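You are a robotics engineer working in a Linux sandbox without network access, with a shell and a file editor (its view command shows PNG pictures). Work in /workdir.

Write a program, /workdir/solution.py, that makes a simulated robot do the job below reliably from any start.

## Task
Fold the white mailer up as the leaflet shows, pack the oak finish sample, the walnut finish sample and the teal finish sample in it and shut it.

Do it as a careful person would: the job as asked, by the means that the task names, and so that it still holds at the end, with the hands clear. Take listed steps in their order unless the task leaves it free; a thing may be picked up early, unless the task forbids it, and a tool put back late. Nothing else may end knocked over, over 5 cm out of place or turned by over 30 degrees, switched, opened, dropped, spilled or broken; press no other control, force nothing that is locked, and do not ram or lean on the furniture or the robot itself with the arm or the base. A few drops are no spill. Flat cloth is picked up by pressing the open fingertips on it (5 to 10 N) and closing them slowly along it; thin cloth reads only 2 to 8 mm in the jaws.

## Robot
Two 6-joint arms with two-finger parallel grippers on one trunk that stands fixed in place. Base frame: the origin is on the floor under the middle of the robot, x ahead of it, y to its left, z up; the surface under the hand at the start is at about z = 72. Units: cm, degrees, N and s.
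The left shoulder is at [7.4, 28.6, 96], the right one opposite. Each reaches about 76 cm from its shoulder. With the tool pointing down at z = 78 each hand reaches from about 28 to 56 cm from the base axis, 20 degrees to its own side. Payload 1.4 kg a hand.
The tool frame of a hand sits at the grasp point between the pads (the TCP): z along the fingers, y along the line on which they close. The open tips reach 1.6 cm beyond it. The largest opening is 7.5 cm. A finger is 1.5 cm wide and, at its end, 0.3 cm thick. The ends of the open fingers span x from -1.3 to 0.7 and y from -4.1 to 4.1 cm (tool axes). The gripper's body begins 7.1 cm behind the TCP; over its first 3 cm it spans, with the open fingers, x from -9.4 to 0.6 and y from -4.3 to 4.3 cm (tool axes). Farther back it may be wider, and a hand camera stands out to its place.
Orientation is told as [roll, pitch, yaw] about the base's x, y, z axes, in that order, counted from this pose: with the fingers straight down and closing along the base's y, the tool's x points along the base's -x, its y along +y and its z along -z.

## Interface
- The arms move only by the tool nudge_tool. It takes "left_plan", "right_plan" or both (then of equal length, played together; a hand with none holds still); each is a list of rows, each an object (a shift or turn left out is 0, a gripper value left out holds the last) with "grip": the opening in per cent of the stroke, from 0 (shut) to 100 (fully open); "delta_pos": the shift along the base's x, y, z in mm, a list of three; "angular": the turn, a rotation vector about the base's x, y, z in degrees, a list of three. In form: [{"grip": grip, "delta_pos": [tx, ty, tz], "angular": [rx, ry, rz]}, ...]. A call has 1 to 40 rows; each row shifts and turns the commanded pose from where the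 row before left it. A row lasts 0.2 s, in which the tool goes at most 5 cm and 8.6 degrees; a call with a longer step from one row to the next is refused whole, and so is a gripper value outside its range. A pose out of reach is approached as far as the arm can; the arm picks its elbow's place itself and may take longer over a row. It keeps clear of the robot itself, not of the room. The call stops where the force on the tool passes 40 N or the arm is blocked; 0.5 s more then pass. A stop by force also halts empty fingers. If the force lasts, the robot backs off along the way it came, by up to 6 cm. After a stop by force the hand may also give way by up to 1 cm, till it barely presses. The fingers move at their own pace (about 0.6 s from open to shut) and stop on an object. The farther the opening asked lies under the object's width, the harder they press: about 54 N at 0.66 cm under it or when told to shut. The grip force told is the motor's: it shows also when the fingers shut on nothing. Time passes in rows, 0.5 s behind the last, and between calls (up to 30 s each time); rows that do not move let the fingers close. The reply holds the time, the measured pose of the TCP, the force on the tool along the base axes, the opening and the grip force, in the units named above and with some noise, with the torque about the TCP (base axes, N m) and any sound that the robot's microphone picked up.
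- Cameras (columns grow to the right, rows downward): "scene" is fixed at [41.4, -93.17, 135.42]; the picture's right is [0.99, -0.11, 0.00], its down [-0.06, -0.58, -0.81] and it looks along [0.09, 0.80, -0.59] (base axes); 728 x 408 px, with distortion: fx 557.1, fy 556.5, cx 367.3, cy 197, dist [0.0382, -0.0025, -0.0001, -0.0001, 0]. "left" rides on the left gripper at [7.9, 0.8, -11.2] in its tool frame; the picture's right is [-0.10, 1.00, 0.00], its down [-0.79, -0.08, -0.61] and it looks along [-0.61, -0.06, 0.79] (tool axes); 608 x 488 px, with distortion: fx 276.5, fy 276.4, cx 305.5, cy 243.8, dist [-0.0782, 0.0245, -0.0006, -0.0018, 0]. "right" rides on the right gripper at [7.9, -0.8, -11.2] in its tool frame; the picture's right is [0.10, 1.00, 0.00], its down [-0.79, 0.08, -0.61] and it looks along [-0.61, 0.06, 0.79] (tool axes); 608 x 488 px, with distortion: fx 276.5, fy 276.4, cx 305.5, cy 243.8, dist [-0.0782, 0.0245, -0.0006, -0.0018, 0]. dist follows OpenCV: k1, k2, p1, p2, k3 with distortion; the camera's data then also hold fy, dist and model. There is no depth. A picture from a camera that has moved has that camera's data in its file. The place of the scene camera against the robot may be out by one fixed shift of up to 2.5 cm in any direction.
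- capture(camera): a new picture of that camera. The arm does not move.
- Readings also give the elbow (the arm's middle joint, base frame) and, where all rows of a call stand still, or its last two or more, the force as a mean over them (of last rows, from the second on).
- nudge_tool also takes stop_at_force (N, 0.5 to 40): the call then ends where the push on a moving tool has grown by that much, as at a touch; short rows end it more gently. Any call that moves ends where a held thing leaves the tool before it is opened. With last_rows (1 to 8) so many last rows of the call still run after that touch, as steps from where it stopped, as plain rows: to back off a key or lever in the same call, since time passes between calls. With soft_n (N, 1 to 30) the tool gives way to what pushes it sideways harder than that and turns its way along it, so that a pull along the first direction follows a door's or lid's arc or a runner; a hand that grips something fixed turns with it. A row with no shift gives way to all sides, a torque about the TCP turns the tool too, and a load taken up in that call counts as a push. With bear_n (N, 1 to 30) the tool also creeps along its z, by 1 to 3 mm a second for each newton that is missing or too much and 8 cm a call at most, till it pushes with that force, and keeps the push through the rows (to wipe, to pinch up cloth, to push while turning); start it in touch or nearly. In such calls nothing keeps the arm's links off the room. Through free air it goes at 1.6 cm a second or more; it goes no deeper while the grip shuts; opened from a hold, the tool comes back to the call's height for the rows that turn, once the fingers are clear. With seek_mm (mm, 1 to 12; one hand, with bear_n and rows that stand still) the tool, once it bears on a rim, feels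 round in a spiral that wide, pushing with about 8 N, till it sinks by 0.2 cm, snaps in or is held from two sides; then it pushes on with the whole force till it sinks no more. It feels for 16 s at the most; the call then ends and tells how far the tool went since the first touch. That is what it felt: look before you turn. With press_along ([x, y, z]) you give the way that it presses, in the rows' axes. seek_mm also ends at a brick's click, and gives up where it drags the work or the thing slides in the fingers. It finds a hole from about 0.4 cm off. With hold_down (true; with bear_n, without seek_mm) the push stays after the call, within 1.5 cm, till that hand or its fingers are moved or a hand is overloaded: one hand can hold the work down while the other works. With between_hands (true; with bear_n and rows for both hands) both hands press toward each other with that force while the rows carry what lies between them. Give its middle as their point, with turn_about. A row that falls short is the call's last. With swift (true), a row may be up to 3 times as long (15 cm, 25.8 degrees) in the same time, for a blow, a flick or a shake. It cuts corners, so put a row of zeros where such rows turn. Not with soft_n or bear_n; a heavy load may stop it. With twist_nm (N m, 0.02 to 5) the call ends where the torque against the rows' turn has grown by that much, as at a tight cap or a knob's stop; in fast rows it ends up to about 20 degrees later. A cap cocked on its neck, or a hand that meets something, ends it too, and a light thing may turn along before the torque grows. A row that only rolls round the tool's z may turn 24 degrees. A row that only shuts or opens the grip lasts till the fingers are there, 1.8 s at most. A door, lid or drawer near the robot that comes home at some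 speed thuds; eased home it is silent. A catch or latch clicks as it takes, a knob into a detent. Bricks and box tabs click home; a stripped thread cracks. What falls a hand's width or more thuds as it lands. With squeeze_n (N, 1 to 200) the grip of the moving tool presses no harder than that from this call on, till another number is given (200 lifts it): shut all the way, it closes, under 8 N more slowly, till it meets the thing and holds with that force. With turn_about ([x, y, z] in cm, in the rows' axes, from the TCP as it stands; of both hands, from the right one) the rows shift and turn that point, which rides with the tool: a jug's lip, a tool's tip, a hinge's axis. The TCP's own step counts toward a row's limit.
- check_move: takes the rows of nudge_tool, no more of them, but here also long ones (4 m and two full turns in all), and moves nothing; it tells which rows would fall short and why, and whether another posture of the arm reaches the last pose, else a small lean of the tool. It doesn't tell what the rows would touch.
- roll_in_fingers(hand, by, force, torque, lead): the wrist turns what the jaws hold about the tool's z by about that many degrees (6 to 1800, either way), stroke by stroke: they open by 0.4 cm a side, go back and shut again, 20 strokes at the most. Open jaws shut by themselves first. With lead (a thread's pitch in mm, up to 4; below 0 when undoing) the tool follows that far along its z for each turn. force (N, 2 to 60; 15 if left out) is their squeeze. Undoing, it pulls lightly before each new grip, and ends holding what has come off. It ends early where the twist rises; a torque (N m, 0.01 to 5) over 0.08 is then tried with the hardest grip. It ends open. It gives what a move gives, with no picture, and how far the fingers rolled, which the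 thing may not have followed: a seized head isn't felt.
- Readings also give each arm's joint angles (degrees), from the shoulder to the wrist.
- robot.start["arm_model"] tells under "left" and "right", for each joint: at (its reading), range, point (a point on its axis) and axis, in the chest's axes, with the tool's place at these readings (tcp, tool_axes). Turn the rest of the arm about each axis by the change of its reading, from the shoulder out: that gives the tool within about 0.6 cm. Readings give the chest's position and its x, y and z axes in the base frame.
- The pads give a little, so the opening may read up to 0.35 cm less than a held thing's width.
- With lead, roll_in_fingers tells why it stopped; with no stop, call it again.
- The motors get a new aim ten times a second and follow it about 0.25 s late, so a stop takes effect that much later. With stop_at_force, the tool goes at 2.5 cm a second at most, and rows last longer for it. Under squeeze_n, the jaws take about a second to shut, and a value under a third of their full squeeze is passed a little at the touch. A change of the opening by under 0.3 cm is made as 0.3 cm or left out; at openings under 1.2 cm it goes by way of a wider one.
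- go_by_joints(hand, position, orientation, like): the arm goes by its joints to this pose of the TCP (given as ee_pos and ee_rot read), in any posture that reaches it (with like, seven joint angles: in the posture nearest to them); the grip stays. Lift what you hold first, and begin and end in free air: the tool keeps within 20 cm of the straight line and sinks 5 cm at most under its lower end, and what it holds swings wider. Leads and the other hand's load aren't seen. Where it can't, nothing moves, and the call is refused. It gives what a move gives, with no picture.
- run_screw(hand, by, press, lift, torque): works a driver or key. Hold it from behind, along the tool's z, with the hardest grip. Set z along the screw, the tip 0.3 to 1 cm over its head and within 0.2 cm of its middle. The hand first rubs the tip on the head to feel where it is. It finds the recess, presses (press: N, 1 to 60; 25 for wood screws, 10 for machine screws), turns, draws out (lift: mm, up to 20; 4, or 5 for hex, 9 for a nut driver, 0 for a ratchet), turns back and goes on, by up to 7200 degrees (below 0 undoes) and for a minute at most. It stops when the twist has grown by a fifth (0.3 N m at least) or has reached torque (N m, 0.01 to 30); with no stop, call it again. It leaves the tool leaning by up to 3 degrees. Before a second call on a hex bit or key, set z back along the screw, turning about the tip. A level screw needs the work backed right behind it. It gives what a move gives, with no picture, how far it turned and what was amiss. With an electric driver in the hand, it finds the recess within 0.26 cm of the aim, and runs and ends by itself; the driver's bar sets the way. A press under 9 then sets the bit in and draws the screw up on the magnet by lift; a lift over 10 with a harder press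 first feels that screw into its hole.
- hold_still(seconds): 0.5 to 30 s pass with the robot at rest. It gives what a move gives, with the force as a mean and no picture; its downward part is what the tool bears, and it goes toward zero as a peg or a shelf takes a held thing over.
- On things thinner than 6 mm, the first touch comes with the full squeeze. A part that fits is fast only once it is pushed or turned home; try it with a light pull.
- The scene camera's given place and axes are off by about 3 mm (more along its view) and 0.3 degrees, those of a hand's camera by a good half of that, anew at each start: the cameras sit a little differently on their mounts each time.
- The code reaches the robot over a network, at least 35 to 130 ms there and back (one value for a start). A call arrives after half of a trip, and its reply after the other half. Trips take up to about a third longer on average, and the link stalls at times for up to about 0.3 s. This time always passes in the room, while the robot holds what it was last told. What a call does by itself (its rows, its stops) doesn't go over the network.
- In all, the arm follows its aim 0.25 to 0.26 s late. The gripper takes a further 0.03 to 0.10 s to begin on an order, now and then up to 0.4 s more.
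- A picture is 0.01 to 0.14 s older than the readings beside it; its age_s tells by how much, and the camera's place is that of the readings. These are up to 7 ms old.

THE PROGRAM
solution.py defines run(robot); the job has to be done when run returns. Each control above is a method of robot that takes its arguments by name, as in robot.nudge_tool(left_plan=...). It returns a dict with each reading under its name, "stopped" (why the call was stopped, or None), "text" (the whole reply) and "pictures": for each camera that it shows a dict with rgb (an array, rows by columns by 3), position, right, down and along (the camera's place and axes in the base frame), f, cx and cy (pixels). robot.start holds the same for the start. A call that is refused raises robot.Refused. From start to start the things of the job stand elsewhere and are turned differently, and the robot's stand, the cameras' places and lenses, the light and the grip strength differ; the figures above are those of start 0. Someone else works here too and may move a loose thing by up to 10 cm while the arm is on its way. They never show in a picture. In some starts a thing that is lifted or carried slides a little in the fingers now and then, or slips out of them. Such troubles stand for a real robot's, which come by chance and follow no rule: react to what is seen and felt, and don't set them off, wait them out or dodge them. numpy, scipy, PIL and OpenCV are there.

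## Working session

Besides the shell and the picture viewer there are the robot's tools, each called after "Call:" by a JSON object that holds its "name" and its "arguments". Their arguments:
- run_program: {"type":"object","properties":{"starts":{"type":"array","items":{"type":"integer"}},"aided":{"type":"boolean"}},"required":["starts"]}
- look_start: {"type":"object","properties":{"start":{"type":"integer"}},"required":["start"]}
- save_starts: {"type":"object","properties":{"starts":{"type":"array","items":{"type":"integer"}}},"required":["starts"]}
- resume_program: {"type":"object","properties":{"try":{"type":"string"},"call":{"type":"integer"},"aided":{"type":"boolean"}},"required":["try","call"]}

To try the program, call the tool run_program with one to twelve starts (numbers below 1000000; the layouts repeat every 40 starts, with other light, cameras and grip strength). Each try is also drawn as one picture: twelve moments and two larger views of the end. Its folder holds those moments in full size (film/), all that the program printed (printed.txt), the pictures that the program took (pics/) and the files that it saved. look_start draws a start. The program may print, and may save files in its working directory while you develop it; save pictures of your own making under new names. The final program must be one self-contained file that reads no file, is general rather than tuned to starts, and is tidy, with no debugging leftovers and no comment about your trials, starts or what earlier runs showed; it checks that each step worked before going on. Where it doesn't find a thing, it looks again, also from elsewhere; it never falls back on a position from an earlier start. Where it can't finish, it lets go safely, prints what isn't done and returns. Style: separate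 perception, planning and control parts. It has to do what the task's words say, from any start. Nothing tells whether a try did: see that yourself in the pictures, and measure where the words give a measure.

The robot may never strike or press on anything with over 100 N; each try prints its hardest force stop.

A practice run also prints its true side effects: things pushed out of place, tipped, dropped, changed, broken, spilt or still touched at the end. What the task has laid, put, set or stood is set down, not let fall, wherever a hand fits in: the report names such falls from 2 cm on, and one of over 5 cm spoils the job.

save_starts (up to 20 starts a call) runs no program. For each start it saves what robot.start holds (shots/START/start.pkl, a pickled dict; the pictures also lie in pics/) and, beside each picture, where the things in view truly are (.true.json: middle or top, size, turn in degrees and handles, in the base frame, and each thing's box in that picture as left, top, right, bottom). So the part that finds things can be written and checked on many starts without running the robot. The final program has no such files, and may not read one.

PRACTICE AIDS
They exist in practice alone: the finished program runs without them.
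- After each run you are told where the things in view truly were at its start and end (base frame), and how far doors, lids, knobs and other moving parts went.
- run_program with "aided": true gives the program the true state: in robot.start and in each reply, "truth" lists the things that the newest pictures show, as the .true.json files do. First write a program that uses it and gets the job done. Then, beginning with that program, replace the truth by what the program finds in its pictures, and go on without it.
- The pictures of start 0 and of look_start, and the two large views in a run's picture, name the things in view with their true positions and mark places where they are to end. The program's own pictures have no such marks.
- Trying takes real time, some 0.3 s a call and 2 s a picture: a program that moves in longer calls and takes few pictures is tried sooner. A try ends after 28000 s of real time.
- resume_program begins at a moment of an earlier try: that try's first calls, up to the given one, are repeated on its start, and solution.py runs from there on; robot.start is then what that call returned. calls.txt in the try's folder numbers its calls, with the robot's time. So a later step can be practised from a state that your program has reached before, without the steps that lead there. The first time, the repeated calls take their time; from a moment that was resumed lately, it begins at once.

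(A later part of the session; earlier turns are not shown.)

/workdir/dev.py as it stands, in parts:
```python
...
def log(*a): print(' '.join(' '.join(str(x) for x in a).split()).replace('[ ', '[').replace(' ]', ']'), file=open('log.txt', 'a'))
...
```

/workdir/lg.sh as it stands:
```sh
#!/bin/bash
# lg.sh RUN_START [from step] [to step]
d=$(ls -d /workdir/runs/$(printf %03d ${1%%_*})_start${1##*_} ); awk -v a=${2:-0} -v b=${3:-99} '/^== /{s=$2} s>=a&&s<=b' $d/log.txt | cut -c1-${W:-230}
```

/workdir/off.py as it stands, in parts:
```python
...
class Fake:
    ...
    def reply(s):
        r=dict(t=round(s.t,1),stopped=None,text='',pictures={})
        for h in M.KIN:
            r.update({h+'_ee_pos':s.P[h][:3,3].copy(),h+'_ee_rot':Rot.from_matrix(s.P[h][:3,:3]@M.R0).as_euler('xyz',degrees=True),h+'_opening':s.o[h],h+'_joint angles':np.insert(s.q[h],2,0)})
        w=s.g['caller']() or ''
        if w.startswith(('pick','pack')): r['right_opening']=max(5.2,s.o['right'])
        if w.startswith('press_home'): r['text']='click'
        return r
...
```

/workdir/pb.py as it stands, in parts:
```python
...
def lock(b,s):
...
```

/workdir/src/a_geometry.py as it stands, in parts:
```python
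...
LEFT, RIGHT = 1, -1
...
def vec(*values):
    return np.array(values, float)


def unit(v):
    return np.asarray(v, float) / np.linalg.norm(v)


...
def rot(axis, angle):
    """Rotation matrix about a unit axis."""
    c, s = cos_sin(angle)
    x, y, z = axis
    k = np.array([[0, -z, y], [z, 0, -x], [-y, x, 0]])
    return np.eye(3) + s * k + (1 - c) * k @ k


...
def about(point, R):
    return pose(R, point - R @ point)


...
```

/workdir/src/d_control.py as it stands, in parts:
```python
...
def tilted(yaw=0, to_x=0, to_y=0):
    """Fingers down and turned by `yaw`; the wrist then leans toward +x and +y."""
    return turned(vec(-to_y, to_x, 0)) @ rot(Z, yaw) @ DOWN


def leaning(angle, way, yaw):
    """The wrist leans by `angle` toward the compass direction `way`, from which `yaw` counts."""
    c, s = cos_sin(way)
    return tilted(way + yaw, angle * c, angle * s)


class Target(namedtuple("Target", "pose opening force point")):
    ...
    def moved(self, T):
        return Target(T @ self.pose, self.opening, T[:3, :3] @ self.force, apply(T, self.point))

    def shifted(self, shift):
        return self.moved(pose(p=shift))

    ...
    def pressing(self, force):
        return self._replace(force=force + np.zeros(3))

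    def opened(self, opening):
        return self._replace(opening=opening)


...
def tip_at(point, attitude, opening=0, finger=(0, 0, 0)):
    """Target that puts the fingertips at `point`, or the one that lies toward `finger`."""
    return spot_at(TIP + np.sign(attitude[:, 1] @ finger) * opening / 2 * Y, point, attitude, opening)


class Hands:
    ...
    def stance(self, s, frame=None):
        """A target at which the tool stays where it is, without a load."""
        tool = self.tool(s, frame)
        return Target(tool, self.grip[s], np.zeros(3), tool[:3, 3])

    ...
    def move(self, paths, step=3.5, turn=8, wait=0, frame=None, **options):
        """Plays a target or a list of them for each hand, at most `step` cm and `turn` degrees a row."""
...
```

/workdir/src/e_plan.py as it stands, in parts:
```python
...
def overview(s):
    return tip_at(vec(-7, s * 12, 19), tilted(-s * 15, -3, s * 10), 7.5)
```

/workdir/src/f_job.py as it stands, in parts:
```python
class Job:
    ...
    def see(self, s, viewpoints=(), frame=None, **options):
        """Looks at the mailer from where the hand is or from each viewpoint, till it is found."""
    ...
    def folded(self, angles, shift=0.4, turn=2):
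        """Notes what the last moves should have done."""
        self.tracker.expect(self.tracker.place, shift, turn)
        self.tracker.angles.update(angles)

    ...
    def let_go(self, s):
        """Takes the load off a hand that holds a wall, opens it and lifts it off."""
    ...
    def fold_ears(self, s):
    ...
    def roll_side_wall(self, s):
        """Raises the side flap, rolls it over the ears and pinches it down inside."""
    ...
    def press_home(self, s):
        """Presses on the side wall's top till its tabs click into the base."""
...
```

```bash
cd /workdir && cat > x1.py <<'E'
def x_1(job, spy):
    H = job.hands; s = RIGHT
    for lean, x, z0, sq, F in ((35, 1.2, 3.0, 8, 12), (45, 1.6, 2.8, 8, 12), (35, 1.2, 2.4, 20, 14), (45, 1.2, 2.4, 14, 14)):
        log('-- try', lean, x, z0, sq, F)
        g = tip_at(vec(x, s * 9.49, z0), tilted(0, -lean, 0))
        H.move({s: [g.shifted((-3, -1, 8)).opened(6), g.opened(6)]}, step=2.5, squeeze_n=200)
        H.move({s: g}, wait=5, squeeze_n=sq)
        low = g.shifted((-0.4, 0, 0.8 - z0))
        H.move({s: [low, low.pressing(-F * Z)]}, step=0.5, wait=2)
        H.move({s: low.pressing(-F * Z)}, wait=3, squeeze_n=200)
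        if sq == 14: break
        H.move({s: [low, low.opened(4), g.shifted((-1, 0, 4)).opened(4)]}, step=1.5, wait=1)
    job.let_go(LEFT)
    job.folded({'back wall': 90, 'front wall': 90})
    job.see(LEFT, [overview(LEFT)], loose={"back wall": 4, "front wall": 4, "lid": 2, "left wing": 3})
    held = H.stance(RIGHT)
    raised = held.moved(about(-9.83 * Y, rot(X, 12))).pressing(-2 * Z)
    H.move({s: [held.pressing(-2 * Z), raised]}, step=1.5, turn=3, wait=1)
    H.move({s: [held.pressing(-2 * Z), held.pressing(-12 * Z)]}, step=1.2, turn=3, wait=1)
EXPERIMENT = x_1
E
python build.py cheat x=x1 resume=72_21:7
```

```text
resume 072_start21 call 135
```

Call:
{"name": "resume_program", "arguments": {"try": "072_start21", "call": 135, "aided": true}}

```text
start 21: the program ran to its end; ended at 320 s after 18 calls; force stops 1, the hardest at 63 N; side effects: sample mailer front is still touched; sample mailer right front ear is still touched; sample mailer right back ear is still touched; picture: runs/073_start21/film.png
truly, at the start (base frame, cm): white mailer middle [40.7, 5.3, 72.1], turned -67.0 degrees; oak finish sample middle [36.9, -24.5, 74.2], turned -94.0 degrees; white mailer inside top [41.0, 5.5, 72.3], turned -67.0 degrees; walnut finish sample middle [45.8, -25.0, 74.2], turned -94.0 degrees; teal finish sample middle [54.8, -25.6, 74.2], turned -94.0 degrees; white mailer front wall middle [32.5, 1.8, 72.1], turned to 0.0 degrees (shut 90.0, open 0.0); white mailer left front ear middle [27.9, 12.9, 72.1], turned to -0.0 degrees (shut 90.0, open 0.0); sample board middle [45.8, -25.0, 72.7], turned -94.0 degrees; white mailer right front ear middle [37.3, -9.2, 72.1], turned to -0.0 degrees (shut 90.0, open 0.0); white mailer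 left outer wall middle [35.5, 17.3, 72.1], turned to -0.0 degrees (shut 90.0, open 0.0); white mailer right inner wall middle [48.6, -13.3, 72.1], turned to 0.0 degrees (shut 90.0, open 0.0); white mailer left wall top middle [34.1, 20.6, 72.1], turned to 0.0 degrees (shut 90.0, open 0.0); white mailer right wall top middle [47.2, -10.0, 72.1], turned to 0.0 degrees (shut 90.0, open 0.0); white mailer right outer wall middle [45.8, -6.7, 72.1], turned to -0.0 degrees (shut 90.0, open 0.0); white mailer left inner wall middle [32.7, 23.9, 72.1], turned to 0.0 degrees (shut 90.0, open 0.0); white mailer back wall middle [48.9, 8.8, 72.1], turned to -0.0 degrees (shut 90.0, open 0.0)
truly, at the end (base frame, cm): white mailer middle [40.1, 10.9, 72.2], turned -89.0 degrees; oak finish sample middle [36.9, -24.5, 74.2], turned -94.0 degrees; white mailer inside top [40.5, 10.9, 72.4], turned -89.0 degrees; walnut finish sample middle [45.8, -25.0, 74.2], turned -94.0 degrees; teal finish sample middle [54.8, -25.6, 74.2], turned -94.0 degrees; white mailer right front ear middle [37.3, 1.4, 75.2], turned to 89.8 degrees (shut 90.0, open 0.0); white mailer right back ear middle [43.3, 1.5, 75.3], turned to 89.8 degrees (shut 90.0, open 0.0); white mailer right outer wall middle [40.4, -2.2, 72.2], turned to 0.0 degrees (shut 90.0, open 0.0); white mailer front wall middle [34.5, 10.8, 75.4], turned to 92.4 degrees (shut 90.0, open 0.0); white mailer left front ear middle [34.2, 22.8, 75.3], turned to -1.3 degrees (shut 90.0, open 0.0); white mailer right wall top middle [40.4, -5.8, 72.3], turned to 0.0 degrees (shut 90.0, open 0.0); white mailer left outer wall middle [39.8, 24.0, 72.2], turned to 0.0 degrees (shut 90.0, open 0.0); white mailer right inner wall middle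 [40.5, -9.3, 72.3], turned to 0.0 degrees (shut 90.0, open 0.0); white mailer back wall middle [45.6, 11.0, 75.5], turned to 92.1 degrees (shut 90.0, open 0.0); white mailer right lid wing middle [45.5, -0.1, 84.3], turned to 1.3 degrees (shut 90.0, open 0.0); white mailer left back ear middle [45.4, 23.0, 75.4], turned to -0.9 degrees (shut 90.0, open 0.0)
truly, parts that move: white mailer front wall turns from 90 (shut) to 0 (open) degrees: 0 at the start, 0 to 135.2 on the way, 92.4 at the end; white mailer left front ear turns from 90 (shut) to 0 (open) degrees: -0 at the start, -1.6 to -0 on the way, -1.3 at the end; white mailer right front ear turns from 90 (shut) to 0 (open) degrees: -0 at the start, -1.6 to 148.9 on the way, 89.8 at the end; white mailer left outer wall turns from 90 (shut) to 0 (open) degrees: -0 at the start, -0.2 to 0.5 on the way, 0 at the end; white mailer right inner wall turns from 90 (shut) to 0 (open) degrees: 0 at the start, 0 to 0 on the way, 0 at the end; white mailer left wall top turns from 90 (shut) to 0 (open) degrees: 0 at the start, 0 to 0 on the way, 0 at the end; white mailer right wall top turns from 90 (shut) to 0 (open) degrees: 0 at the start, 0 to 0 on the way, 0 at the end; white mailer right outer wall turns from 90 (shut) to 0 (open) degrees: -0 at the start, -0.2 to 0.3 on the way, 0 at the end
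Traceback (most recent call last):
  File "solution.py", line 1532, in run
    if EXPERIMENT: EXPERIMENT(job, spy)
                   ~~~~~~~~~~^^^^^^^^^^
  File "solution.py", line 1558, in x_1
    H.move({s: [low, low.pressing(-F * Z)]}, step=0.5, wait=2)
    ~~~~~~^^^^^^^^^^^^^^^^^^^^^^^^^^^^^^^^^^^^^^^^^^^^^^^^^^^^
  File "solution.py", line 1481, in logged_move
    try: move(paths, *a, **kw)
         ~~~~^^^^^^^^^^^^^^^^^
  File "solution.py", line 652, in move
    if self.play(self.rows(paths, step, turn, wait), options):
       ~~~~~~~~~^^^^^^^^^^^^^^^^^^^^^^^^^^^^^^^^^^^^^^^^^^^^^
  File "solution.py", line 689, in play
    raise Trouble(stopped or "a pose was out of reach")
<run_path>.Trouble: stopped in row 22 (right hand): the force on the tool passed its limit at 63 N (the readings are from after the stop); the commanded pose is now the measured one
```

```bash
cd /workdir; ./lg.sh 73_21
```

```text
-- try 35 1.2 3.0 8 12
258.6 x_1:1555 R[1.3 -9.4 3.1] o6.0
264.0 x_1:1556 R[1.5 -9.3 3.1] o0.2 rbe=92 rfe=92
269.1 x_1:1558 R[1.5 -9. 2.9] e[0.7 0.5 2.1] o0.2
270.5 x_1:1559 R[1.5 -9. 2.9] e[0.7 0.5 2.1] o0.2
273.9 x_1:1561 R[0.6 -9.8 6.3] e[0.4 -0.3 -0.7] o4.0 rbe=78
-- try 45 1.6 2.8 8 12
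275.8 x_1:1555 R[2. -9.7 2.6] e[0.4 -0.2 -0.2] o6.0
281.2 x_1:1556 R[2.1 -9.6 2.5] e[0.5 -0.1 -0.3] o0.3 rbe=89 rfe=89
286.4 x_1:1558 R[1.8 -9. 1.2] e[0.6 0.5 0.4] o0.3 bw=92 rbe=91 rfe=91
287.9 x_1:1559 R[1.7 -8.9 1.3] e[0.5 0.5 0.5] o0.2
291.3 x_1:1561 R[1. -9.5 6.3] e[0.4 -0. -0.5] o4.0 bw=82 rbe=78
-- try 35 1.2 2.4 20 14
293.2 x_1:1555 R[1.6 -9.5 2.6] e[0.4 -0.1 0.2] o6.0
298.4 x_1:1556 R[1.7 -9.5 2.5] e[0.5 -0. 0.1] o0.2 rbe=89 rfe=89
303.6 x_1:1558 R[1.7 -9. 2.3] e[0.9 0.5 1.5] o0.2 rbe=90 rfe=90
305.1 x_1:1559 R[1.7 -9. 2.3] e[0.9 0.5 1.5] o0.2
308.4 x_1:1561 R[0.7 -9.9 5.9] e[0.5 -0.4 -0.5] o4.0 rbe=78
-- try 45 1.2 2.4 14 14
310.2 x_1:1555 R[1.6 -9.4 2.6] e[0.4 0.1 0.2] o6.0
315.4 x_1:1556 R[1.7 -9.4 2.6] e[0.5 0.1 0.2] o0.2 rbe=91
320.4 x_1:1558 R[1.4 -9.4 1.6] e[0.6 0. 0.8] o0.3 bw=92 rbe=90 B[0.3 0. 0.8] stopped in row 22 (right hand): the force on the tool passed its limit at 63 N (the readings are from after the stop); the commanded pose is now the m
Traceback (most recent call last): File "solution.py", line 1532, in run if EXPERIMENT: EXPERIMENT(job, spy) ~~~~~~~~~~^^^^^^^^^^ File "solution.py", line 1558, in x_1 H.move({s: [low, low.pressing(-F * Z)]}, step=0.5, wait=2) ~~~
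END t 320 cpu 0 bw=92 fw=93 lbe=-1 rbe=90 rfe=90 rw=1
```

```bash
cd /workdir && cat > x1.py <<'E'
def x_1(job, spy):
    H = job.hands; s = RIGHT
    def ff(): log('   ff', H.reply['right_finger_force'], H.reply['right_force'])
    for lean, x, z0, sq, dx, dz in ((48, 1.8, 2.6, 4, -.3, -1.8), (48, 1.8, 2.6, 6, -1.4, -1.6), (48, 1.8, 2.6, 8, -1.4, -1.6), (48, 1.0, 2.6, 6, -.3, -1.8), (48, 2.5, 2.6, 6, -1, -1.8), (40, 1.2, 2.6, 6, -1, -1.8), (48, 1.8, 2.6, 3, -1.4, -1.6)):
        log('-- try', lean, x, z0, sq, dx, dz)
        g = tip_at(vec(x, s * 9.49, z0), tilted(0, -lean, 0))
        H.move({s: [g.shifted((-1, 0, 4)).opened(5), g.opened(5), g.opened(1.3)]}, step=2.5, squeeze_n=200, wait=2)
        H.move({s: g}, wait=3, squeeze_n=sq); ff()
        low = g.shifted((dx, 0, dz))
        H.move({s: low}, step=0.5, wait=1); ff()
        H.move({s: low.pressing(8 * unit(vec(dx, 0, dz)))}, step=0.5, wait=1); ff()
        H.move({s: [H.stance(s), H.stance(s).opened(4), g.shifted((-1, 0, 4)).opened(5)]}, step=1.5, wait=1, squeeze_n=200)
EXPERIMENT = x_1
E
python build.py cheat x=x1 resume=72_21:7
```

```text
resume 072_start21 call 135
```

Call:
{"name": "resume_program", "arguments": {"try": "072_start21", "call": 135, "aided": true}}

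```text
start 21: the program ran to its end; ended at 351 s after 35 calls; force stops 0; side effects: sample mailer front is still touched; picture: runs/074_start21/film.png
truly, at the start (base frame, cm): white mailer middle [40.7, 5.3, 72.1], turned -67.0 degrees; oak finish sample middle [36.9, -24.5, 74.2], turned -94.0 degrees; white mailer inside top [41.0, 5.5, 72.3], turned -67.0 degrees; walnut finish sample middle [45.8, -25.0, 74.2], turned -94.0 degrees; teal finish sample middle [54.8, -25.6, 74.2], turned -94.0 degrees; white mailer front wall middle [32.5, 1.8, 72.1], turned to 0.0 degrees (shut 90.0, open 0.0); white mailer left front ear middle [27.9, 12.9, 72.1], turned to -0.0 degrees (shut 90.0, open 0.0); sample board middle [45.8, -25.0, 72.7], turned -94.0 degrees; white mailer right front ear middle [37.3, -9.2, 72.1], turned to -0.0 degrees (shut 90.0, open 0.0); white mailer left outer wall middle [35.5, 17.3, 72.1], turned to -0.0 degrees (shut 90.0, open 0.0); white mailer right inner wall middle [48.6, -13.3, 72.1], turned to 0.0 degrees (shut 90.0, open 0.0); white mailer left wall top middle [34.1, 20.6, 72.1], turned to 0.0 degrees (shut 90.0, open 0.0); white mailer right wall top middle [47.2, -10.0, 72.1], turned to 0.0 degrees (shut 90.0, open 0.0); white mailer right outer wall middle [45.8, -6.7, 72.1], turned to -0.0 degrees (shut 90.0, open 0.0); white mailer left inner wall middle [32.7, 23.9, 72.1], turned to 0.0 degrees (shut 90.0, open 0.0); white mailer back wall middle [48.9, 8.8, 72.1], turned to -0.0 degrees (shut 90.0, open 0.0)
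truly, at the end (base frame, cm): white mailer middle [39.9, 10.9, 72.1], turned -89.0 degrees; white mailer inside top [40.3, 10.9, 72.3], turned -89.0 degrees; walnut finish sample middle [45.8, -25.0, 74.2], turned -94.0 degrees; teal finish sample middle [54.8, -25.6, 74.2], turned -94.0 degrees; white mailer right front ear middle [37.0, 1.2, 75.2], turned to 88.1 degrees (shut 90.0, open 0.0); white mailer right back ear middle [43.7, 0.9, 75.6], turned to 77.8 degrees (shut 90.0, open 0.0); white mailer front wall middle [34.4, 10.8, 75.4], turned to 92.4 degrees (shut 90.0, open 0.0); white mailer left front ear middle [34.1, 22.8, 75.3], turned to -1.3 degrees (shut 90.0, open 0.0); white mailer right outer wall middle [40.1, -2.2, 72.2], turned to 0.0 degrees (shut 90.0, open 0.0); white mailer right lid wing middle [47.6, -0.1, 84.0], turned to 1.3 degrees (shut 90.0, open 0.0); white mailer right wall top middle [40.2, -5.8, 72.2], turned to 0.0 degrees (shut 90.0, open 0.0); white mailer left outer wall middle [39.7, 24.0, 72.2], turned to 0.0 degrees (shut 90.0, open 0.0); white mailer right inner wall middle [40.2, -9.4, 72.2], turned to 0.0 degrees (shut 90.0, open 0.0); white mailer back wall middle [46.0, 11.0, 75.4], turned to 81.5 degrees (shut 90.0, open 0.0); white mailer left wall top middle [39.6, 27.5, 72.2], turned to 0.0 degrees (shut 90.0, open 0.0); white mailer left back ear middle [45.8, 23.0, 75.2], turned to -0.9 degrees (shut 90.0, open 0.0)
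truly, parts that move: white mailer front wall turns from 90 (shut) to 0 (open) degrees: 0 at the start, 0 to 92.6 on the way, 92.4 at the end; white mailer left front ear turns from 90 (shut) to 0 (open) degrees: -0 at the start, -1.3 to -0 on the way, -1.3 at the end; white mailer right front ear turns from 90 (shut) to 0 (open) degrees: -0 at the start, -0 to 111.7 on the way, 88.1 at the end; white mailer left outer wall turns from 90 (shut) to 0 (open) degrees: -0 at the start, -0 to -0 on the way, 0 at the end; white mailer right inner wall turns from 90 (shut) to 0 (open) degrees: 0 at the start, 0 to 0 on the way, 0 at the end; white mailer left wall top turns from 90 (shut) to 0 (open) degrees: 0 at the start, 0 to 0 on the way, 0 at the end; white mailer right wall top turns from 90 (shut) to 0 (open) degrees: 0 at the start, 0 to 0 on the way, 0 at the end; white mailer right outer wall turns from 90 (shut) to 0 (open) degrees: -0 at the start, -0 to -0 on the way, 0 at the end
```

```bash
cd /workdir; ./lg.sh 74_21
```

```text
-- try 48 1.8 2.6 4 -0.3 -1.8
259.8 x_1:1556 R[2. -9. 2.6] e[0.2 0.5 0.] o1.3 rbe=91 rfe=102
262.1 x_1:1557 R[2. -9.4 2.6] o0.3 rfe=92
ff 7.2 [-0.5, 0.3, 1.9]
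264.3 x_1:1559 R[2. -9.2 1.9] e[0.5 0.3 1.1] o0.3 bw=88 rbe=92 B[0.2 0.1 1.4]
ff 4.7 [-2.5, -2.6, 5.8]
267.7 x_1:1560 R[2. -8.7 1.7] e[0.5 0.8 0.9] o0.3 bw=90 rbe=94 rfe=94 B[0.2 0.1 1.4]
ff 6.9 [-1.9, -1.3, 15.6]
270.8 x_1:1561 R[1.2 -9.7 6.] e[0.4 -0.2 -0.6] o5.0 bw=82 rbe=78 rfe=88 B[0.2 0.1 1.9]
-- try 48 1.8 2.6 6 -1.4 -1.6
273.2 x_1:1556 R[2.3 -9.4 2.4] e[0.5 0.1 -0.2] o1.3 rbe=85 B[0.2 0.1 1.9]
275.6 x_1:1557 R[2.3 -9.2 2.5] e[0.5 0.3 -0.1] o0.3 rbe=91 rfe=91 B[0.2 0.1 1.9]
ff 9.2 [-0.1, -0.7, 0.4]
277.4 x_1:1559 R[2. -8.9 2.3] e[1.6 0.6 1.3] o0.3 bw=83 B[0.2 0.1 1.9]
ff 9.6 [1.5, -0.2, 2.0]
281.0 x_1:1560 R[1.7 -8.6 2.1] e[1.3 0.9 1.1] o0.3 bw=86 B[0.1 0.1 1.4]
ff 10.1 [5.6, -0.1, 12.1]
284.3 x_1:1561 R[1.1 -9.7 5.8] e[0.3 -0.2 -0.8] o5.0 bw=82 rbe=78 rfe=88 B[0.1 0. 1.4]
-- try 48 1.8 2.6 8 -1.4 -1.6
286.9 x_1:1556 R[1.9 -9.6 2.3] o1.3 rbe=84 B[0.1 0. 1.4]
289.3 x_1:1557 R[1.9 -9.5 2.3] o0.3 rbe=90 rfe=90 B[0.1 0. 1.4]
ff 9.4 [-0.3, 0.8, -0.2]
291.1 x_1:1559 R[1.7 -9.2 2.2] e[1.3 0.3 1.2] o0.3 B[0.1 0. 1.4]
ff 9.4 [0.7, 0.0, 3.9]
294.8 x_1:1560 R[1.5 -8.7 2.1] e[1.1 0.8 1.1] o0.3 bw=85 B[0.1 0. 1.4]
ff 10.3 [3.2, -1.4, 12.2]
298.2 x_1:1561 R[0.9 -9.8 5.9] e[0.1 -0.3 -0.7] o5.0 bw=82 rbe=78 rfe=88 B[0.1 0. 1.4]
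-- try 48 1.0 2.6 6 -0.3 -1.8
300.7 x_1:1556 R[1.1 -9.6 2.3] o1.3 rbe=83 B[0.1 0. 1.4]
303.0 x_1:1557 R[1.2 -9.6 2.4] o0.2 rbe=89 B[0.1 0. 1.4]
ff 8.9 [-1.1, -0.6, 1.7]
304.7 x_1:1559 R[1.1 -9.5 2.2] e[0.4 -0.1 1.4] o0.3 rbe=90 rfe=90 B[0.1 0. 1.4]
ff 9.2 [-4.6, -4.7, 12.3]
307.9 x_1:1560 R[1.2 -9. 2.3] e[0.5 0.4 1.5] o0.3 B[0.1 0. 1.4]
ff 9.9 [-3.2, -2.3, 18.8]
310.9 x_1:1561 R[0.2 -9.8 5.9] e[0.2 -0.3 -0.7] o5.0 rbe=78 rfe=88 B[0.1 0. 1.4]
-- try 48 2.5 2.6 6 -1 -1.8
313.4 x_1:1556 R[2.7 -9.9 2.4] e[0.2 -0.4 -0.2] o1.3 rbe=81 B[0.1 0. 1.4]
315.8 x_1:1557 R[2.7 -9.5 2.4] o0.3 rbe=90 rfe=89
ff 9.5 [-0.9, 0.8, 0.4]
317.6 x_1:1559 R[2.5 -9.3 2.2] e[1. 0.1 1.4] o0.3 bw=83 rbe=92 rfe=91
ff 9.6 [-3.2, -1.3, 5.3]
321.2 x_1:1560 R[2.1 -8.8 1.7] e[0.6 0.7 0.9] o0.3 bw=90
ff 5.1 [1.2, -0.1, 15.5]
324.5 x_1:1561 R[1.7 -9.9 5.7] e[0.2 -0.4 -0.9] o5.0 bw=82 rbe=78 rfe=88
-- try 40 1.2 2.6 6 -1 -1.8
326.9 x_1:1556 R[1.4 -9.7 2.2] e[0.2 -0.2 -0.4] o1.3 rbe=82
328.7 x_1:1557 R[1.4 -9.7 2.2] e[0.2 -0.2 -0.4] o0.3 rbe=88
ff 9.1 [0.4, -0.7, -0.2]
330.6 x_1:1559 R[1.3 -9.5 2.2] e[1.1 0. 1.4] o0.3
ff 8.7 [-2.6, -1.6, 6.4]
334.2 x_1:1560 R[0.7 -9.1 1.] e[0.5 0.4 0.2] o0.3 bw=92
ff 4.4 [2.7, 1.1, 10.7]
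337.6 x_1:1561 R[0.6 -9.8 5.8] e[0.4 -0.3 -0.8] o5.0 bw=82 rbe=78
-- try 48 1.8 2.6 3 -1.4 -1.6
340.1 x_1:1556 R[2.1 -9.9 2.1] e[0.3 -0.4 -0.5] o1.3 rbe=80
342.4 x_1:1557 R[2.1 -9.7 2.1] e[0.3 -0.2 -0.5] o0.3 rbe=89
ff 7.0 [-0.8, 0.5, 0.0]
344.3 x_1:1559 R[1.8 -9.2 2.] e[1.4 0.3 1.] o0.3 bw=84 rbe=90 rfe=90
ff 7.3 [1.5, 0.4, 2.6]
347.9 x_1:1560 R[1.6 -8.7 1.8] e[1.2 0.8 0.8] o0.3 bw=86
ff 6.8 [4.7, 0.0, 11.9]
351.3 x_1:1561 R[1. -9.9 5.8] e[0.2 -0.4 -0.8] o5.0 bw=82 rbe=78 rfe=88
END t 351 cpu 0 bw=82 fw=93 lbe=-1 rbe=78 rfe=88 rw=1
```

```bash
cd /workdir
cat > x1.py <<'E'
def x_1(job, spy):
    H = job.hands; s = RIGHT
    def ff(): log('   ff', H.reply['right_finger_force'], H.reply['right_force'])
    for x, z0, sq in ((2.2, 2.8, 6), (2.2, 2.8, 14), (1.5, 2.8, 6), (2.9, 2.8, 6), (2.2, 2.3, 25), (2.2, 3.3, 6), (2.2, 2.8, 8)):
        log('-- try', x, z0, sq)
        g = tip_at(vec(x, s * 9.49, z0), tilted(0, -56, 0))
        H.move({s: [g.shifted((-1, 0, 4)).opened(5), g.opened(5), g.opened(1.3)]}, step=2.5, squeeze_n=200, wait=2)
        H.move({s: g}, wait=3, squeeze_n=sq); ff()
        low = g.moved(about(vec(x - 3, 0, z0 + 1.5), rot(Y, 23)))
        H.move({s: [g.pressing(-4 * Z), low.pressing(-6 * Z)]}, step=0.7, turn=3, wait=2); ff()
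        H.move({s: low.pressing(-10 * Z)}, step=0.7, wait=3, squeeze_n=200); ff()
        if sq == 8: break
        H.move({s: [H.stance(s), H.stance(s).opened(4), g.shifted((-1, 0, 4)).opened(5)]}, step=1.5, wait=1, squeeze_n=200)
    job.let_go(LEFT)
    job.folded({'back wall': 90, 'front wall': 90})
    job.see(LEFT, [overview(LEFT)], loose={"back wall": 4, "front wall": 4, "lid": 2, "left wing": 3})
    job.fold_ears(LEFT)
    poke = tip_at(vec(2.5, 13, 12.3), leaning(42, 125, -90))
    job.roll_side_wall(LEFT)
    job.press_home(LEFT)
EXPERIMENT = x_1
E
python build.py cheat x=x1 resume=72_21:7
```

```text
resume 072_start21 call 135
```

Call:
{"name": "resume_program", "arguments": {"try": "072_start21", "call": 135, "aided": true}}

```text
start 21: the program ran to its end; ended at 425 s after 78 calls; force stops 0; side effects: sample mailer right front ear is still touched; sample mailer right back ear is still touched; sample mailer left side is still touched; sample mailer left inner is still touched; sample mailer left roll is still touched; picture: runs/075_start21/film.png
truly, at the start (base frame, cm): white mailer middle [40.7, 5.3, 72.1], turned -67.0 degrees; oak finish sample middle [36.9, -24.5, 74.2], turned -94.0 degrees; white mailer inside top [41.0, 5.5, 72.3], turned -67.0 degrees; walnut finish sample middle [45.8, -25.0, 74.2], turned -94.0 degrees; teal finish sample middle [54.8, -25.6, 74.2], turned -94.0 degrees; white mailer front wall middle [32.5, 1.8, 72.1], turned to 0.0 degrees (shut 90.0, open 0.0); white mailer left front ear middle [27.9, 12.9, 72.1], turned to -0.0 degrees (shut 90.0, open 0.0); sample board middle [45.8, -25.0, 72.7], turned -94.0 degrees; white mailer right front ear middle [37.3, -9.2, 72.1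], turned to -0.0 degrees (shut 90.0, open 0.0); white mailer left outer wall middle [35.5, 17.3, 72.1], turned to -0.0 degrees (shut 90.0, open 0.0); white mailer right inner wall middle [48.6, -13.3, 72.1], turned to 0.0 degrees (shut 90.0, open 0.0); white mailer left wall top middle [34.1, 20.6, 72.1], turned to 0.0 degrees (shut 90.0, open 0.0); white mailer right wall top middle [47.2, -10.0, 72.1], turned to 0.0 degrees (shut 90.0, open 0.0); white mailer right outer wall middle [45.8, -6.7, 72.1], turned to -0.0 degrees (shut 90.0, open 0.0); white mailer left inner wall middle [32.7, 23.9, 72.1], turned to 0.0 degrees (shut 90.0, open 0.0); white mailer back wall middle [48.9, 8.8, 72.1], turned to -0.0 degrees (shut 90.0, open 0.0)
truly, at the end (base frame, cm): white mailer middle [40.3, 10.8, 72.1], turned -88.0 degrees; oak finish sample middle [36.9, -24.5, 74.2], turned -94.0 degrees; white mailer inside top [40.7, 10.8, 72.3], turned -88.0 degrees; teal finish sample middle [54.8, -25.6, 74.2], turned -94.0 degrees; white mailer left outer wall middle [39.9, 20.6, 75.4], turned to 90.3 degrees (shut 90.0, open 0.0); white mailer left inner wall middle [40.0, 20.0, 75.8], turned to 117.5 degrees (shut 90.0, open 0.0); white mailer left back ear middle [43.0, 20.4, 75.2], turned to 89.9 degrees (shut 90.0, open 0.0); white mailer right back ear middle [43.6, 1.5, 75.2], turned to 90.9 degrees (shut 90.0, open 0.0); white mailer right front ear middle [37.5, 1.3, 75.2], turned to 91.1 degrees (shut 90.0, open 0.0); white mailer left wall top middle [39.9, 20.3, 78.8], turned to 62.2 degrees (shut 90.0, open 0.0); white mailer left front ear middle [36.9, 20.2, 75.2], turned to 89.9 degrees (shut 90.0, open 0.0); white mailer right outer wall middle [40.7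, -2.3, 72.2], turned to 0.7 degrees (shut 90.0, open 0.0); white mailer right wall top middle [40.8, -5.9, 72.2], turned to 0.0 degrees (shut 90.0, open 0.0); white mailer left lid wing middle [45.5, 22.1, 84.2], turned to -1.7 degrees (shut 90.0, open 0.0); white mailer back wall middle [45.8, 11.0, 75.4], turned to 91.3 degrees (shut 90.0, open 0.0); white mailer right lid wing middle [46.1, -0.1, 84.2], turned to 0.3 degrees (shut 90.0, open 0.0)
truly, parts that move: white mailer front wall turns from 90 (shut) to 0 (open) degrees: 0 at the start, 0 to 92.6 on the way, 91.5 at the end; white mailer left front ear turns from 90 (shut) to 0 (open) degrees: -0 at the start, -1.3 to 147.9 on the way, 89.9 at the end; white mailer right front ear turns from 90 (shut) to 0 (open) degrees: -0 at the start, -0 to 111.7 on the way, 91.1 at the end; white mailer left outer wall turns from 90 (shut) to 0 (open) degrees: -0 at the start, -0 to 90.5 on the way, 90.3 at the end; white mailer right inner wall turns from 90 (shut) to 0 (open) degrees: 0 at the start, 0 to 0 on the way, 0 at the end; white mailer left wall top turns from 90 (shut) to 0 (open) degrees: 0 at the start, 0 to 62.2 on the way, 62.2 at the end; white mailer right wall top turns from 90 (shut) to 0 (open) degrees: 0 at the start, 0 to 0 on the way, 0 at the end; white mailer right outer wall turns from 90 (shut) to 0 (open) degrees: -0 at the start, -0 to 10.7 on the way, 0.7 at the end
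Traceback (most recent call last):
  File "solution.py", line 1532, in run
    if EXPERIMENT: EXPERIMENT(job, spy)
                   ~~~~~~~~~~^^^^^^^^^^
  File "solution.py", line 1569, in x_1
    job.press_home(LEFT)
    ~~~~~~~~~~~~~~^^^^^^
  File "solution.py", line 1179, in press_home
    raise Trouble(f"the {NAME[s]} wall does not click home")
<run_path>.Trouble: the left wall does not click home
```

```bash
cd /workdir; ./lg.sh 75_21
```

```text
-- try 2.2 2.8 6
260.0 x_1:1556 R[2.5 -8.9 2.8] e[0.3 0.6 -0.] o1.3 rbe=93 rfe=104
262.4 x_1:1557 R[2.6 -9.3 2.8] e[0.4 0.1 -0.] o0.3 rfe=92
ff 9.8 [-0.2, 0.5, 1.5]
266.0 x_1:1559 R[1.6 -9.3 1.3] e[0.2 0.1 -0.4] o0.3 bw=92 rbe=90 rfe=90
ff 5.8 [0.8, -0.4, 4.5]
268.0 x_1:1560 R[1.7 -9.1 1.5] e[0.3 0.4 -0.3] o0.2
ff 58.7 [-1.5, -1.2, 8.5]
271.1 x_1:1562 R[1.6 -9.5 6.3] e[0.4 -0.1 -0.5] o5.0 bw=82 rbe=78 rfe=88
-- try 2.2 2.8 14
273.5 x_1:1556 R[2.6 -9.2 2.6] e[0.4 0.3 -0.2] o1.3 rbe=87
275.3 x_1:1557 R[2.7 -9.3 2.6] e[0.5 0.2 -0.2] o0.2 rbe=91 rfe=91
ff 14.5 [-1.2, -0.6, 1.4]
279.0 x_1:1559 R[2. -9.1 1.8] e[0.6 0.4 0.] o0.2 bw=87
ff 14.8 [-0.3, 0.6, 4.4]
281.0 x_1:1560 R[1.9 -9. 1.7] e[0.6 0.4 -0.] o0.2
ff 59.2 [-1.4, -1.3, 10.6]
284.1 x_1:1562 R[1.7 -9.3 6.1] e[0.5 0.2 -0.7] o5.0 bw=82 rbe=78 rfe=89
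-- try 1.5 2.8 6
286.3 x_1:1556 R[2. -8.9 3.1] e[0.5 0.6 0.3] o1.3 rbe=90
288.7 x_1:1557 R[1.9 -9.2 3.] e[0.4 0.3 0.2] o0.3 rbe=92 rfe=92
ff 9.3 [-0.9, -1.0, 4.0]
292.1 x_1:1559 R[1.2 -9.1 1.5] e[0.5 0.4 -0.3] o0.3 bw=92 rbe=91 rfe=91
ff 4.6 [-0.7, -0.4, 4.8]
294.1 x_1:1560 R[1.2 -9. 1.5] e[0.5 0.5 -0.2] o0.2
ff 59.2 [1.4, 0.5, 8.7]
297.2 x_1:1562 R[0.9 -9.2 6.3] e[0.4 0.2 -0.5] o5.0 bw=82 rbe=78 rfe=88
-- try 2.9 2.8 6
299.7 x_1:1556 R[3.2 -9.1 2.6] e[0.3 0.4 -0.2] o1.3 rbe=87
301.5 x_1:1557 R[3.2 -9.3 2.6] e[0.3 0.2 -0.2] o0.3 rbe=91 rfe=90
ff 9.9 [-0.9, -0.5, 1.9]
305.1 x_1:1559 R[2.4 -9.1 1.5] e[0.3 0.3 -0.3] o0.3 bw=89
ff 4.1 [-0.3, -0.7, 5.8]
307.2 x_1:1560 R[2.5 -9.1 1.5] e[0.4 0.4 -0.2] o0.2
ff 59.1 [-1.0, 0.0, 10.0]
310.4 x_1:1562 R[2.2 -9.2 6.3] e[0.3 0.3 -0.5] o5.0 bw=82 rbe=78 rfe=88 B[0.2 0.1 1.9]
-- try 2.2 2.3 25
312.7 x_1:1556 R[2.8 -9.2 2.6] e[0.6 0.3 0.3] o1.3 rbe=86 B[0.2 0.1 1.9]
314.6 x_1:1557 R[2.9 -9.2 2.6] e[0.7 0.3 0.3] o0.2 rbe=91 rfe=91 B[0.2 0.1 1.9]
ff 25.8 [-0.5, -0.7, 1.3]
318.2 x_1:1559 R[3.4 -8.8 3.1] e[2.1 0.7 1.9] o0.2 bw=68 rbe=93 rfe=88 B[0.2 0.1 1.9]
ff 25.1 [-3.4, -3.1, 12.0]
320.2 x_1:1560 R[3.5 -8.7 3.2] e[2.1 0.7 1.9] o0.2 B[0.2 0.1 1.9]
ff 59.0 [-2.4, -1.0, 16.8]
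323.2 x_1:1562 R[1.8 -9.2 5.6] e[0.6 0.2 -0.7] o5.0 rbe=78 B[0.2 0.1 1.9]
-- try 2.2 3.3 6
325.7 x_1:1556 R[2.7 -9. 3.1] e[0.5 0.5 -0.2] o1.3 rbe=88 B[0.2 0.1 1.9]
328.0 x_1:1557 R[2.6 -9.2 3.] e[0.4 0.3 -0.3] o0.2 rbe=92 rfe=92 B[0.2 0.1 1.9]
ff 9.6 [-1.6, -0.5, 0.5]
331.7 x_1:1559 R[1.4 -9.3 1.2] e[0. 0.2 -1.] o0.3 bw=86 rbe=89 rfe=89 B[0.2 0.1 1.9]
ff 6.9 [-0.4, -0.3, 3.1]
333.8 x_1:1560 R[1.4 -9.1 1.2] e[-0. 0.4 -1.1] o0.2 B[0.2 0.1 1.9]
ff 59.3 [0.7, 1.4, 8.2]
337.0 x_1:1562 R[1.8 -9.1 6.7] e[0.6 0.4 -0.6] o5.0 bw=82 rbe=78 rfe=88 B[0.3 0.2 1.9]
-- try 2.2 2.8 8
339.5 x_1:1556 R[2.8 -9. 2.8] e[0.6 0.5 -0.] o1.3 rbe=87 B[0.3 0.2 1.9]
341.3 x_1:1557 R[2.9 -9.2 2.7] e[0.7 0.3 -0.1] o0.3 rbe=92 rfe=92 B[0.3 0.2 1.9]
ff 11.9 [-2.1, 0.5, 1.5]
344.9 x_1:1559 R[1.9 -9. 1.4] e[0.5 0.5 -0.4] o0.3 bw=92 B[0.3 0.2 1.9]
ff 8.9 [-0.1, -0.8, 5.6]
347.0 x_1:1560 R[1.9 -8.9 1.4] e[0.5 0.6 -0.4] o0.2 B[0.3 0.2 1.9]
ff 58.8 [-1.0, 0.6, 9.9]
348.6 let_go:1091 L[-5.2 5.1 3.6] o0.2 B[0.3 0.2 1.9]
350.1 let_go:1092 L[-5.3 5.1 3.6] o3.0 B[0.3 0.2 1.9]
351.3 let_go:1093 L[-4.9 6.2 9.3] o3.0 lid=-2 B[0.3 0.2 1.9]
354.2 x_1:1565 L[-6.8 11.9 18.8] o7.5 B[0.3 0.2 1.9]
LOOK 0 left share 0.96 score 153 [40. 11.2 2.2] bw 92/92 fw 92/92 lid 0/-2 lw 0/0 rbe 77/91 rfe 112/91
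357.3 fold_ear:1113 L[7.8 13.4 1.8] o0.0
358.6 fold_ear:1114 L[4. 13.4 0.9] e[-0.5 -0.1 -0.6] o0.0 lbe=34
359.6 fold_ear:1114 L[3.1 12.3 1.9] e[0.4 0. -0.2] o0.0 lbe=53
360.7 fold_ear:1114 L[1.7 11. 2.5] o0.0 lbe=75
361.8 fold_ear:1114 L[2.2 10.1 2.7] e[0.8 0.9 -0.4] o0.0 lbe=86
362.6 fold_ear:1114 L[1.7 8.1 3.1] e[0.5 -0. -0.] o0.0 lbe=110 B[-0. -0.3 0.1]
363.7 fold_ear:1114 L[2.4 6.4 3.4] e[0.2 0. 0.3] o0.0 lbe=134 B[-0. -0.3 0.1]
370.6 fold_ear:1116 L[0. 17.7 9.] o0.0 B[-0. -0.3 0.1]
374.6 fold_ear:1113 L[-7.3 13.4 3.2] e[0.4 -0.1 0.4] o0.0 B[-0. -0.3 0.1]
375.8 fold_ear:1114 L[-4.6 13.1 3.2] e[-0. -0.4 0.4] o0.0 lbe=92 lfe=22 B[-0. -0.3 0.1]
376.9 fold_ear:1114 L[-3.4 12.2 3.1] e[-0.7 -0.5 0.3] o0.0 lfe=46 B[-0. -0.3 0.1]
377.9 fold_ear:1114 L[-1.4 11.2 3.] o0.0 lfe=72 B[-0. -0.3 0.1]
379.0 fold_ear:1114 L[-1.3 9.2 3.] o0.0 lfe=100 B[-0. -0.3 0.1]
380.0 fold_ear:1114 L[-1.9 7.4 3.] o0.0 lfe=129 B[-0. -0.3 0.1]
380.9 fold_ear:1114 L[-2.6 6.3 3.] o0.0 lfe=148 B[-0. -0.3 0.1]
387.8 fold_ear:1116 L[-0.2 18. 8.9] o0.0 B[-0. -0.3 0.1]
390.4 fold_ears:1126 L[-6.8 12. 19.2] o7.5 B[-0. -0.3 0.1]
LOOK 1 left share 0.97 score 174 [39.9 10.9 2.] lfe 85/? lbe 92/? bw 92/92 lid -1/-2 lw 0/0
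393.0 roll_side_wa:1152 L[0.3 25.4 3.6] e[0.3 -0.1 0.6] o0.0
395.4 roll_side_wa:1153 R[1.4 -9.5 1.5] e[0.5 0.3 -0.3] o0.2 L[0.3 25.5 1.2] e[0.3 0. 0.4] o0.0 row=11 tilt11
396.7 roll_side_wa:1154 L[-0. 21. 0.8] o0.0 tilt11
399.1 roll_side_wa:1155 R[1.4 -9. 1.4] e[0.5 0.5 -0.4] o0.2 liw=7 low=11 lwt=8 row=1
401.6 roll_side_wa:1156 L[0.2 10.8 10.9] e[0.2 0.6 -0.] o0.0 lbe=89 lfe=89 low=82 lw=-4
402.6 roll_side_wa:1159 L[0.2 9.8 10.5] o3.0 liw=17 low=88 lwt=15 lw=-6
403.7 roll_side_wa:1159 L[0. 9.3 9.7] o5.0 liw=35 low=90 B[-0. 0. 1.4]
404.7 roll_side_wa:1159 L[0.1 8.9 8.5] o6.5 liw=63 B[-0. 0. 1.4]
405.7 roll_side_wa:1159 L[0. 8.8 7.] e[0. 0.3 0.3] o6.5 liw=89 lw=-3 B[-0. 0. 1.4]
406.8 roll_side_wa:1161 L[0.6 8.1 5.4] e[0.3 -0.2 0.4] o5.5 liw=105 B[-0. 0. 1.4]
407.8 roll_side_wa:1161 L[1. 8. 4.4] e[0.7 -0.6 0.8] o4.2 liw=116 B[-0. -0.1 1.4]
409.1 roll_side_wa:1161 L[1.1 8.8 3.5] e[0.8 -0.3 0.7] o2.6 liw=138 B[-0. -0.1 1.4]
410.4 roll_side_wa:1163 L[1.4 8.4 2.6] e[0.9 -0.3 0.9] o3.2 lwt=13 B[-0. -0.1 1.4]
412.7 roll_side_wa:1164 L[1.3 9.4 2.4] e[0.8 0. 0.7] o0.8 liw=124 lwt=55 B[-0. -0.1 1.4]
415.9 roll_side_wa:1165 L[2.3 9.3 2.5] e[-1.1 -0. -0.8] o1.5 lwt=48
418.3 press_home:1173 L[2.5 9.7 2.5] e[-0.8 0.3 0.1] o0.9 liw=121 lwt=59
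420.6 press_home:1173 L[2.7 9.6 2.7] e[-0.6 0.3 0.3] o0.9 B[0.3 -0. -0.3]
422.6 press_home:1173 L[2.6 9.7 2.5] e[-0.7 0.3 0.1] o0.9 liw=119 lwt=61 B[0.3 -0. -0.3]
424.6 press_home:1173 L[2.6 9.7 2.4] e[-0.7 0.4 0.] o0.9 B[0.3 -0. -0.3]
Traceback (most recent call last): File "solution.py", line 1532, in run if EXPERIMENT: EXPERIMENT(job, spy) ~~~~~~~~~~^^^^^^^^^^ File "solution.py", line 1569, in x_1 job.press_home(LEFT) ~~~~~~~~~~~~~~^^^^^^ File "solution.py", 
END t 425 cpu 1 bw=92 fw=93 lbe=89 rbe=92 rfe=92 rw=1 lid=-2 lfe=89 row=1 liw=119 low=90 lwt=61 lw=-3
```

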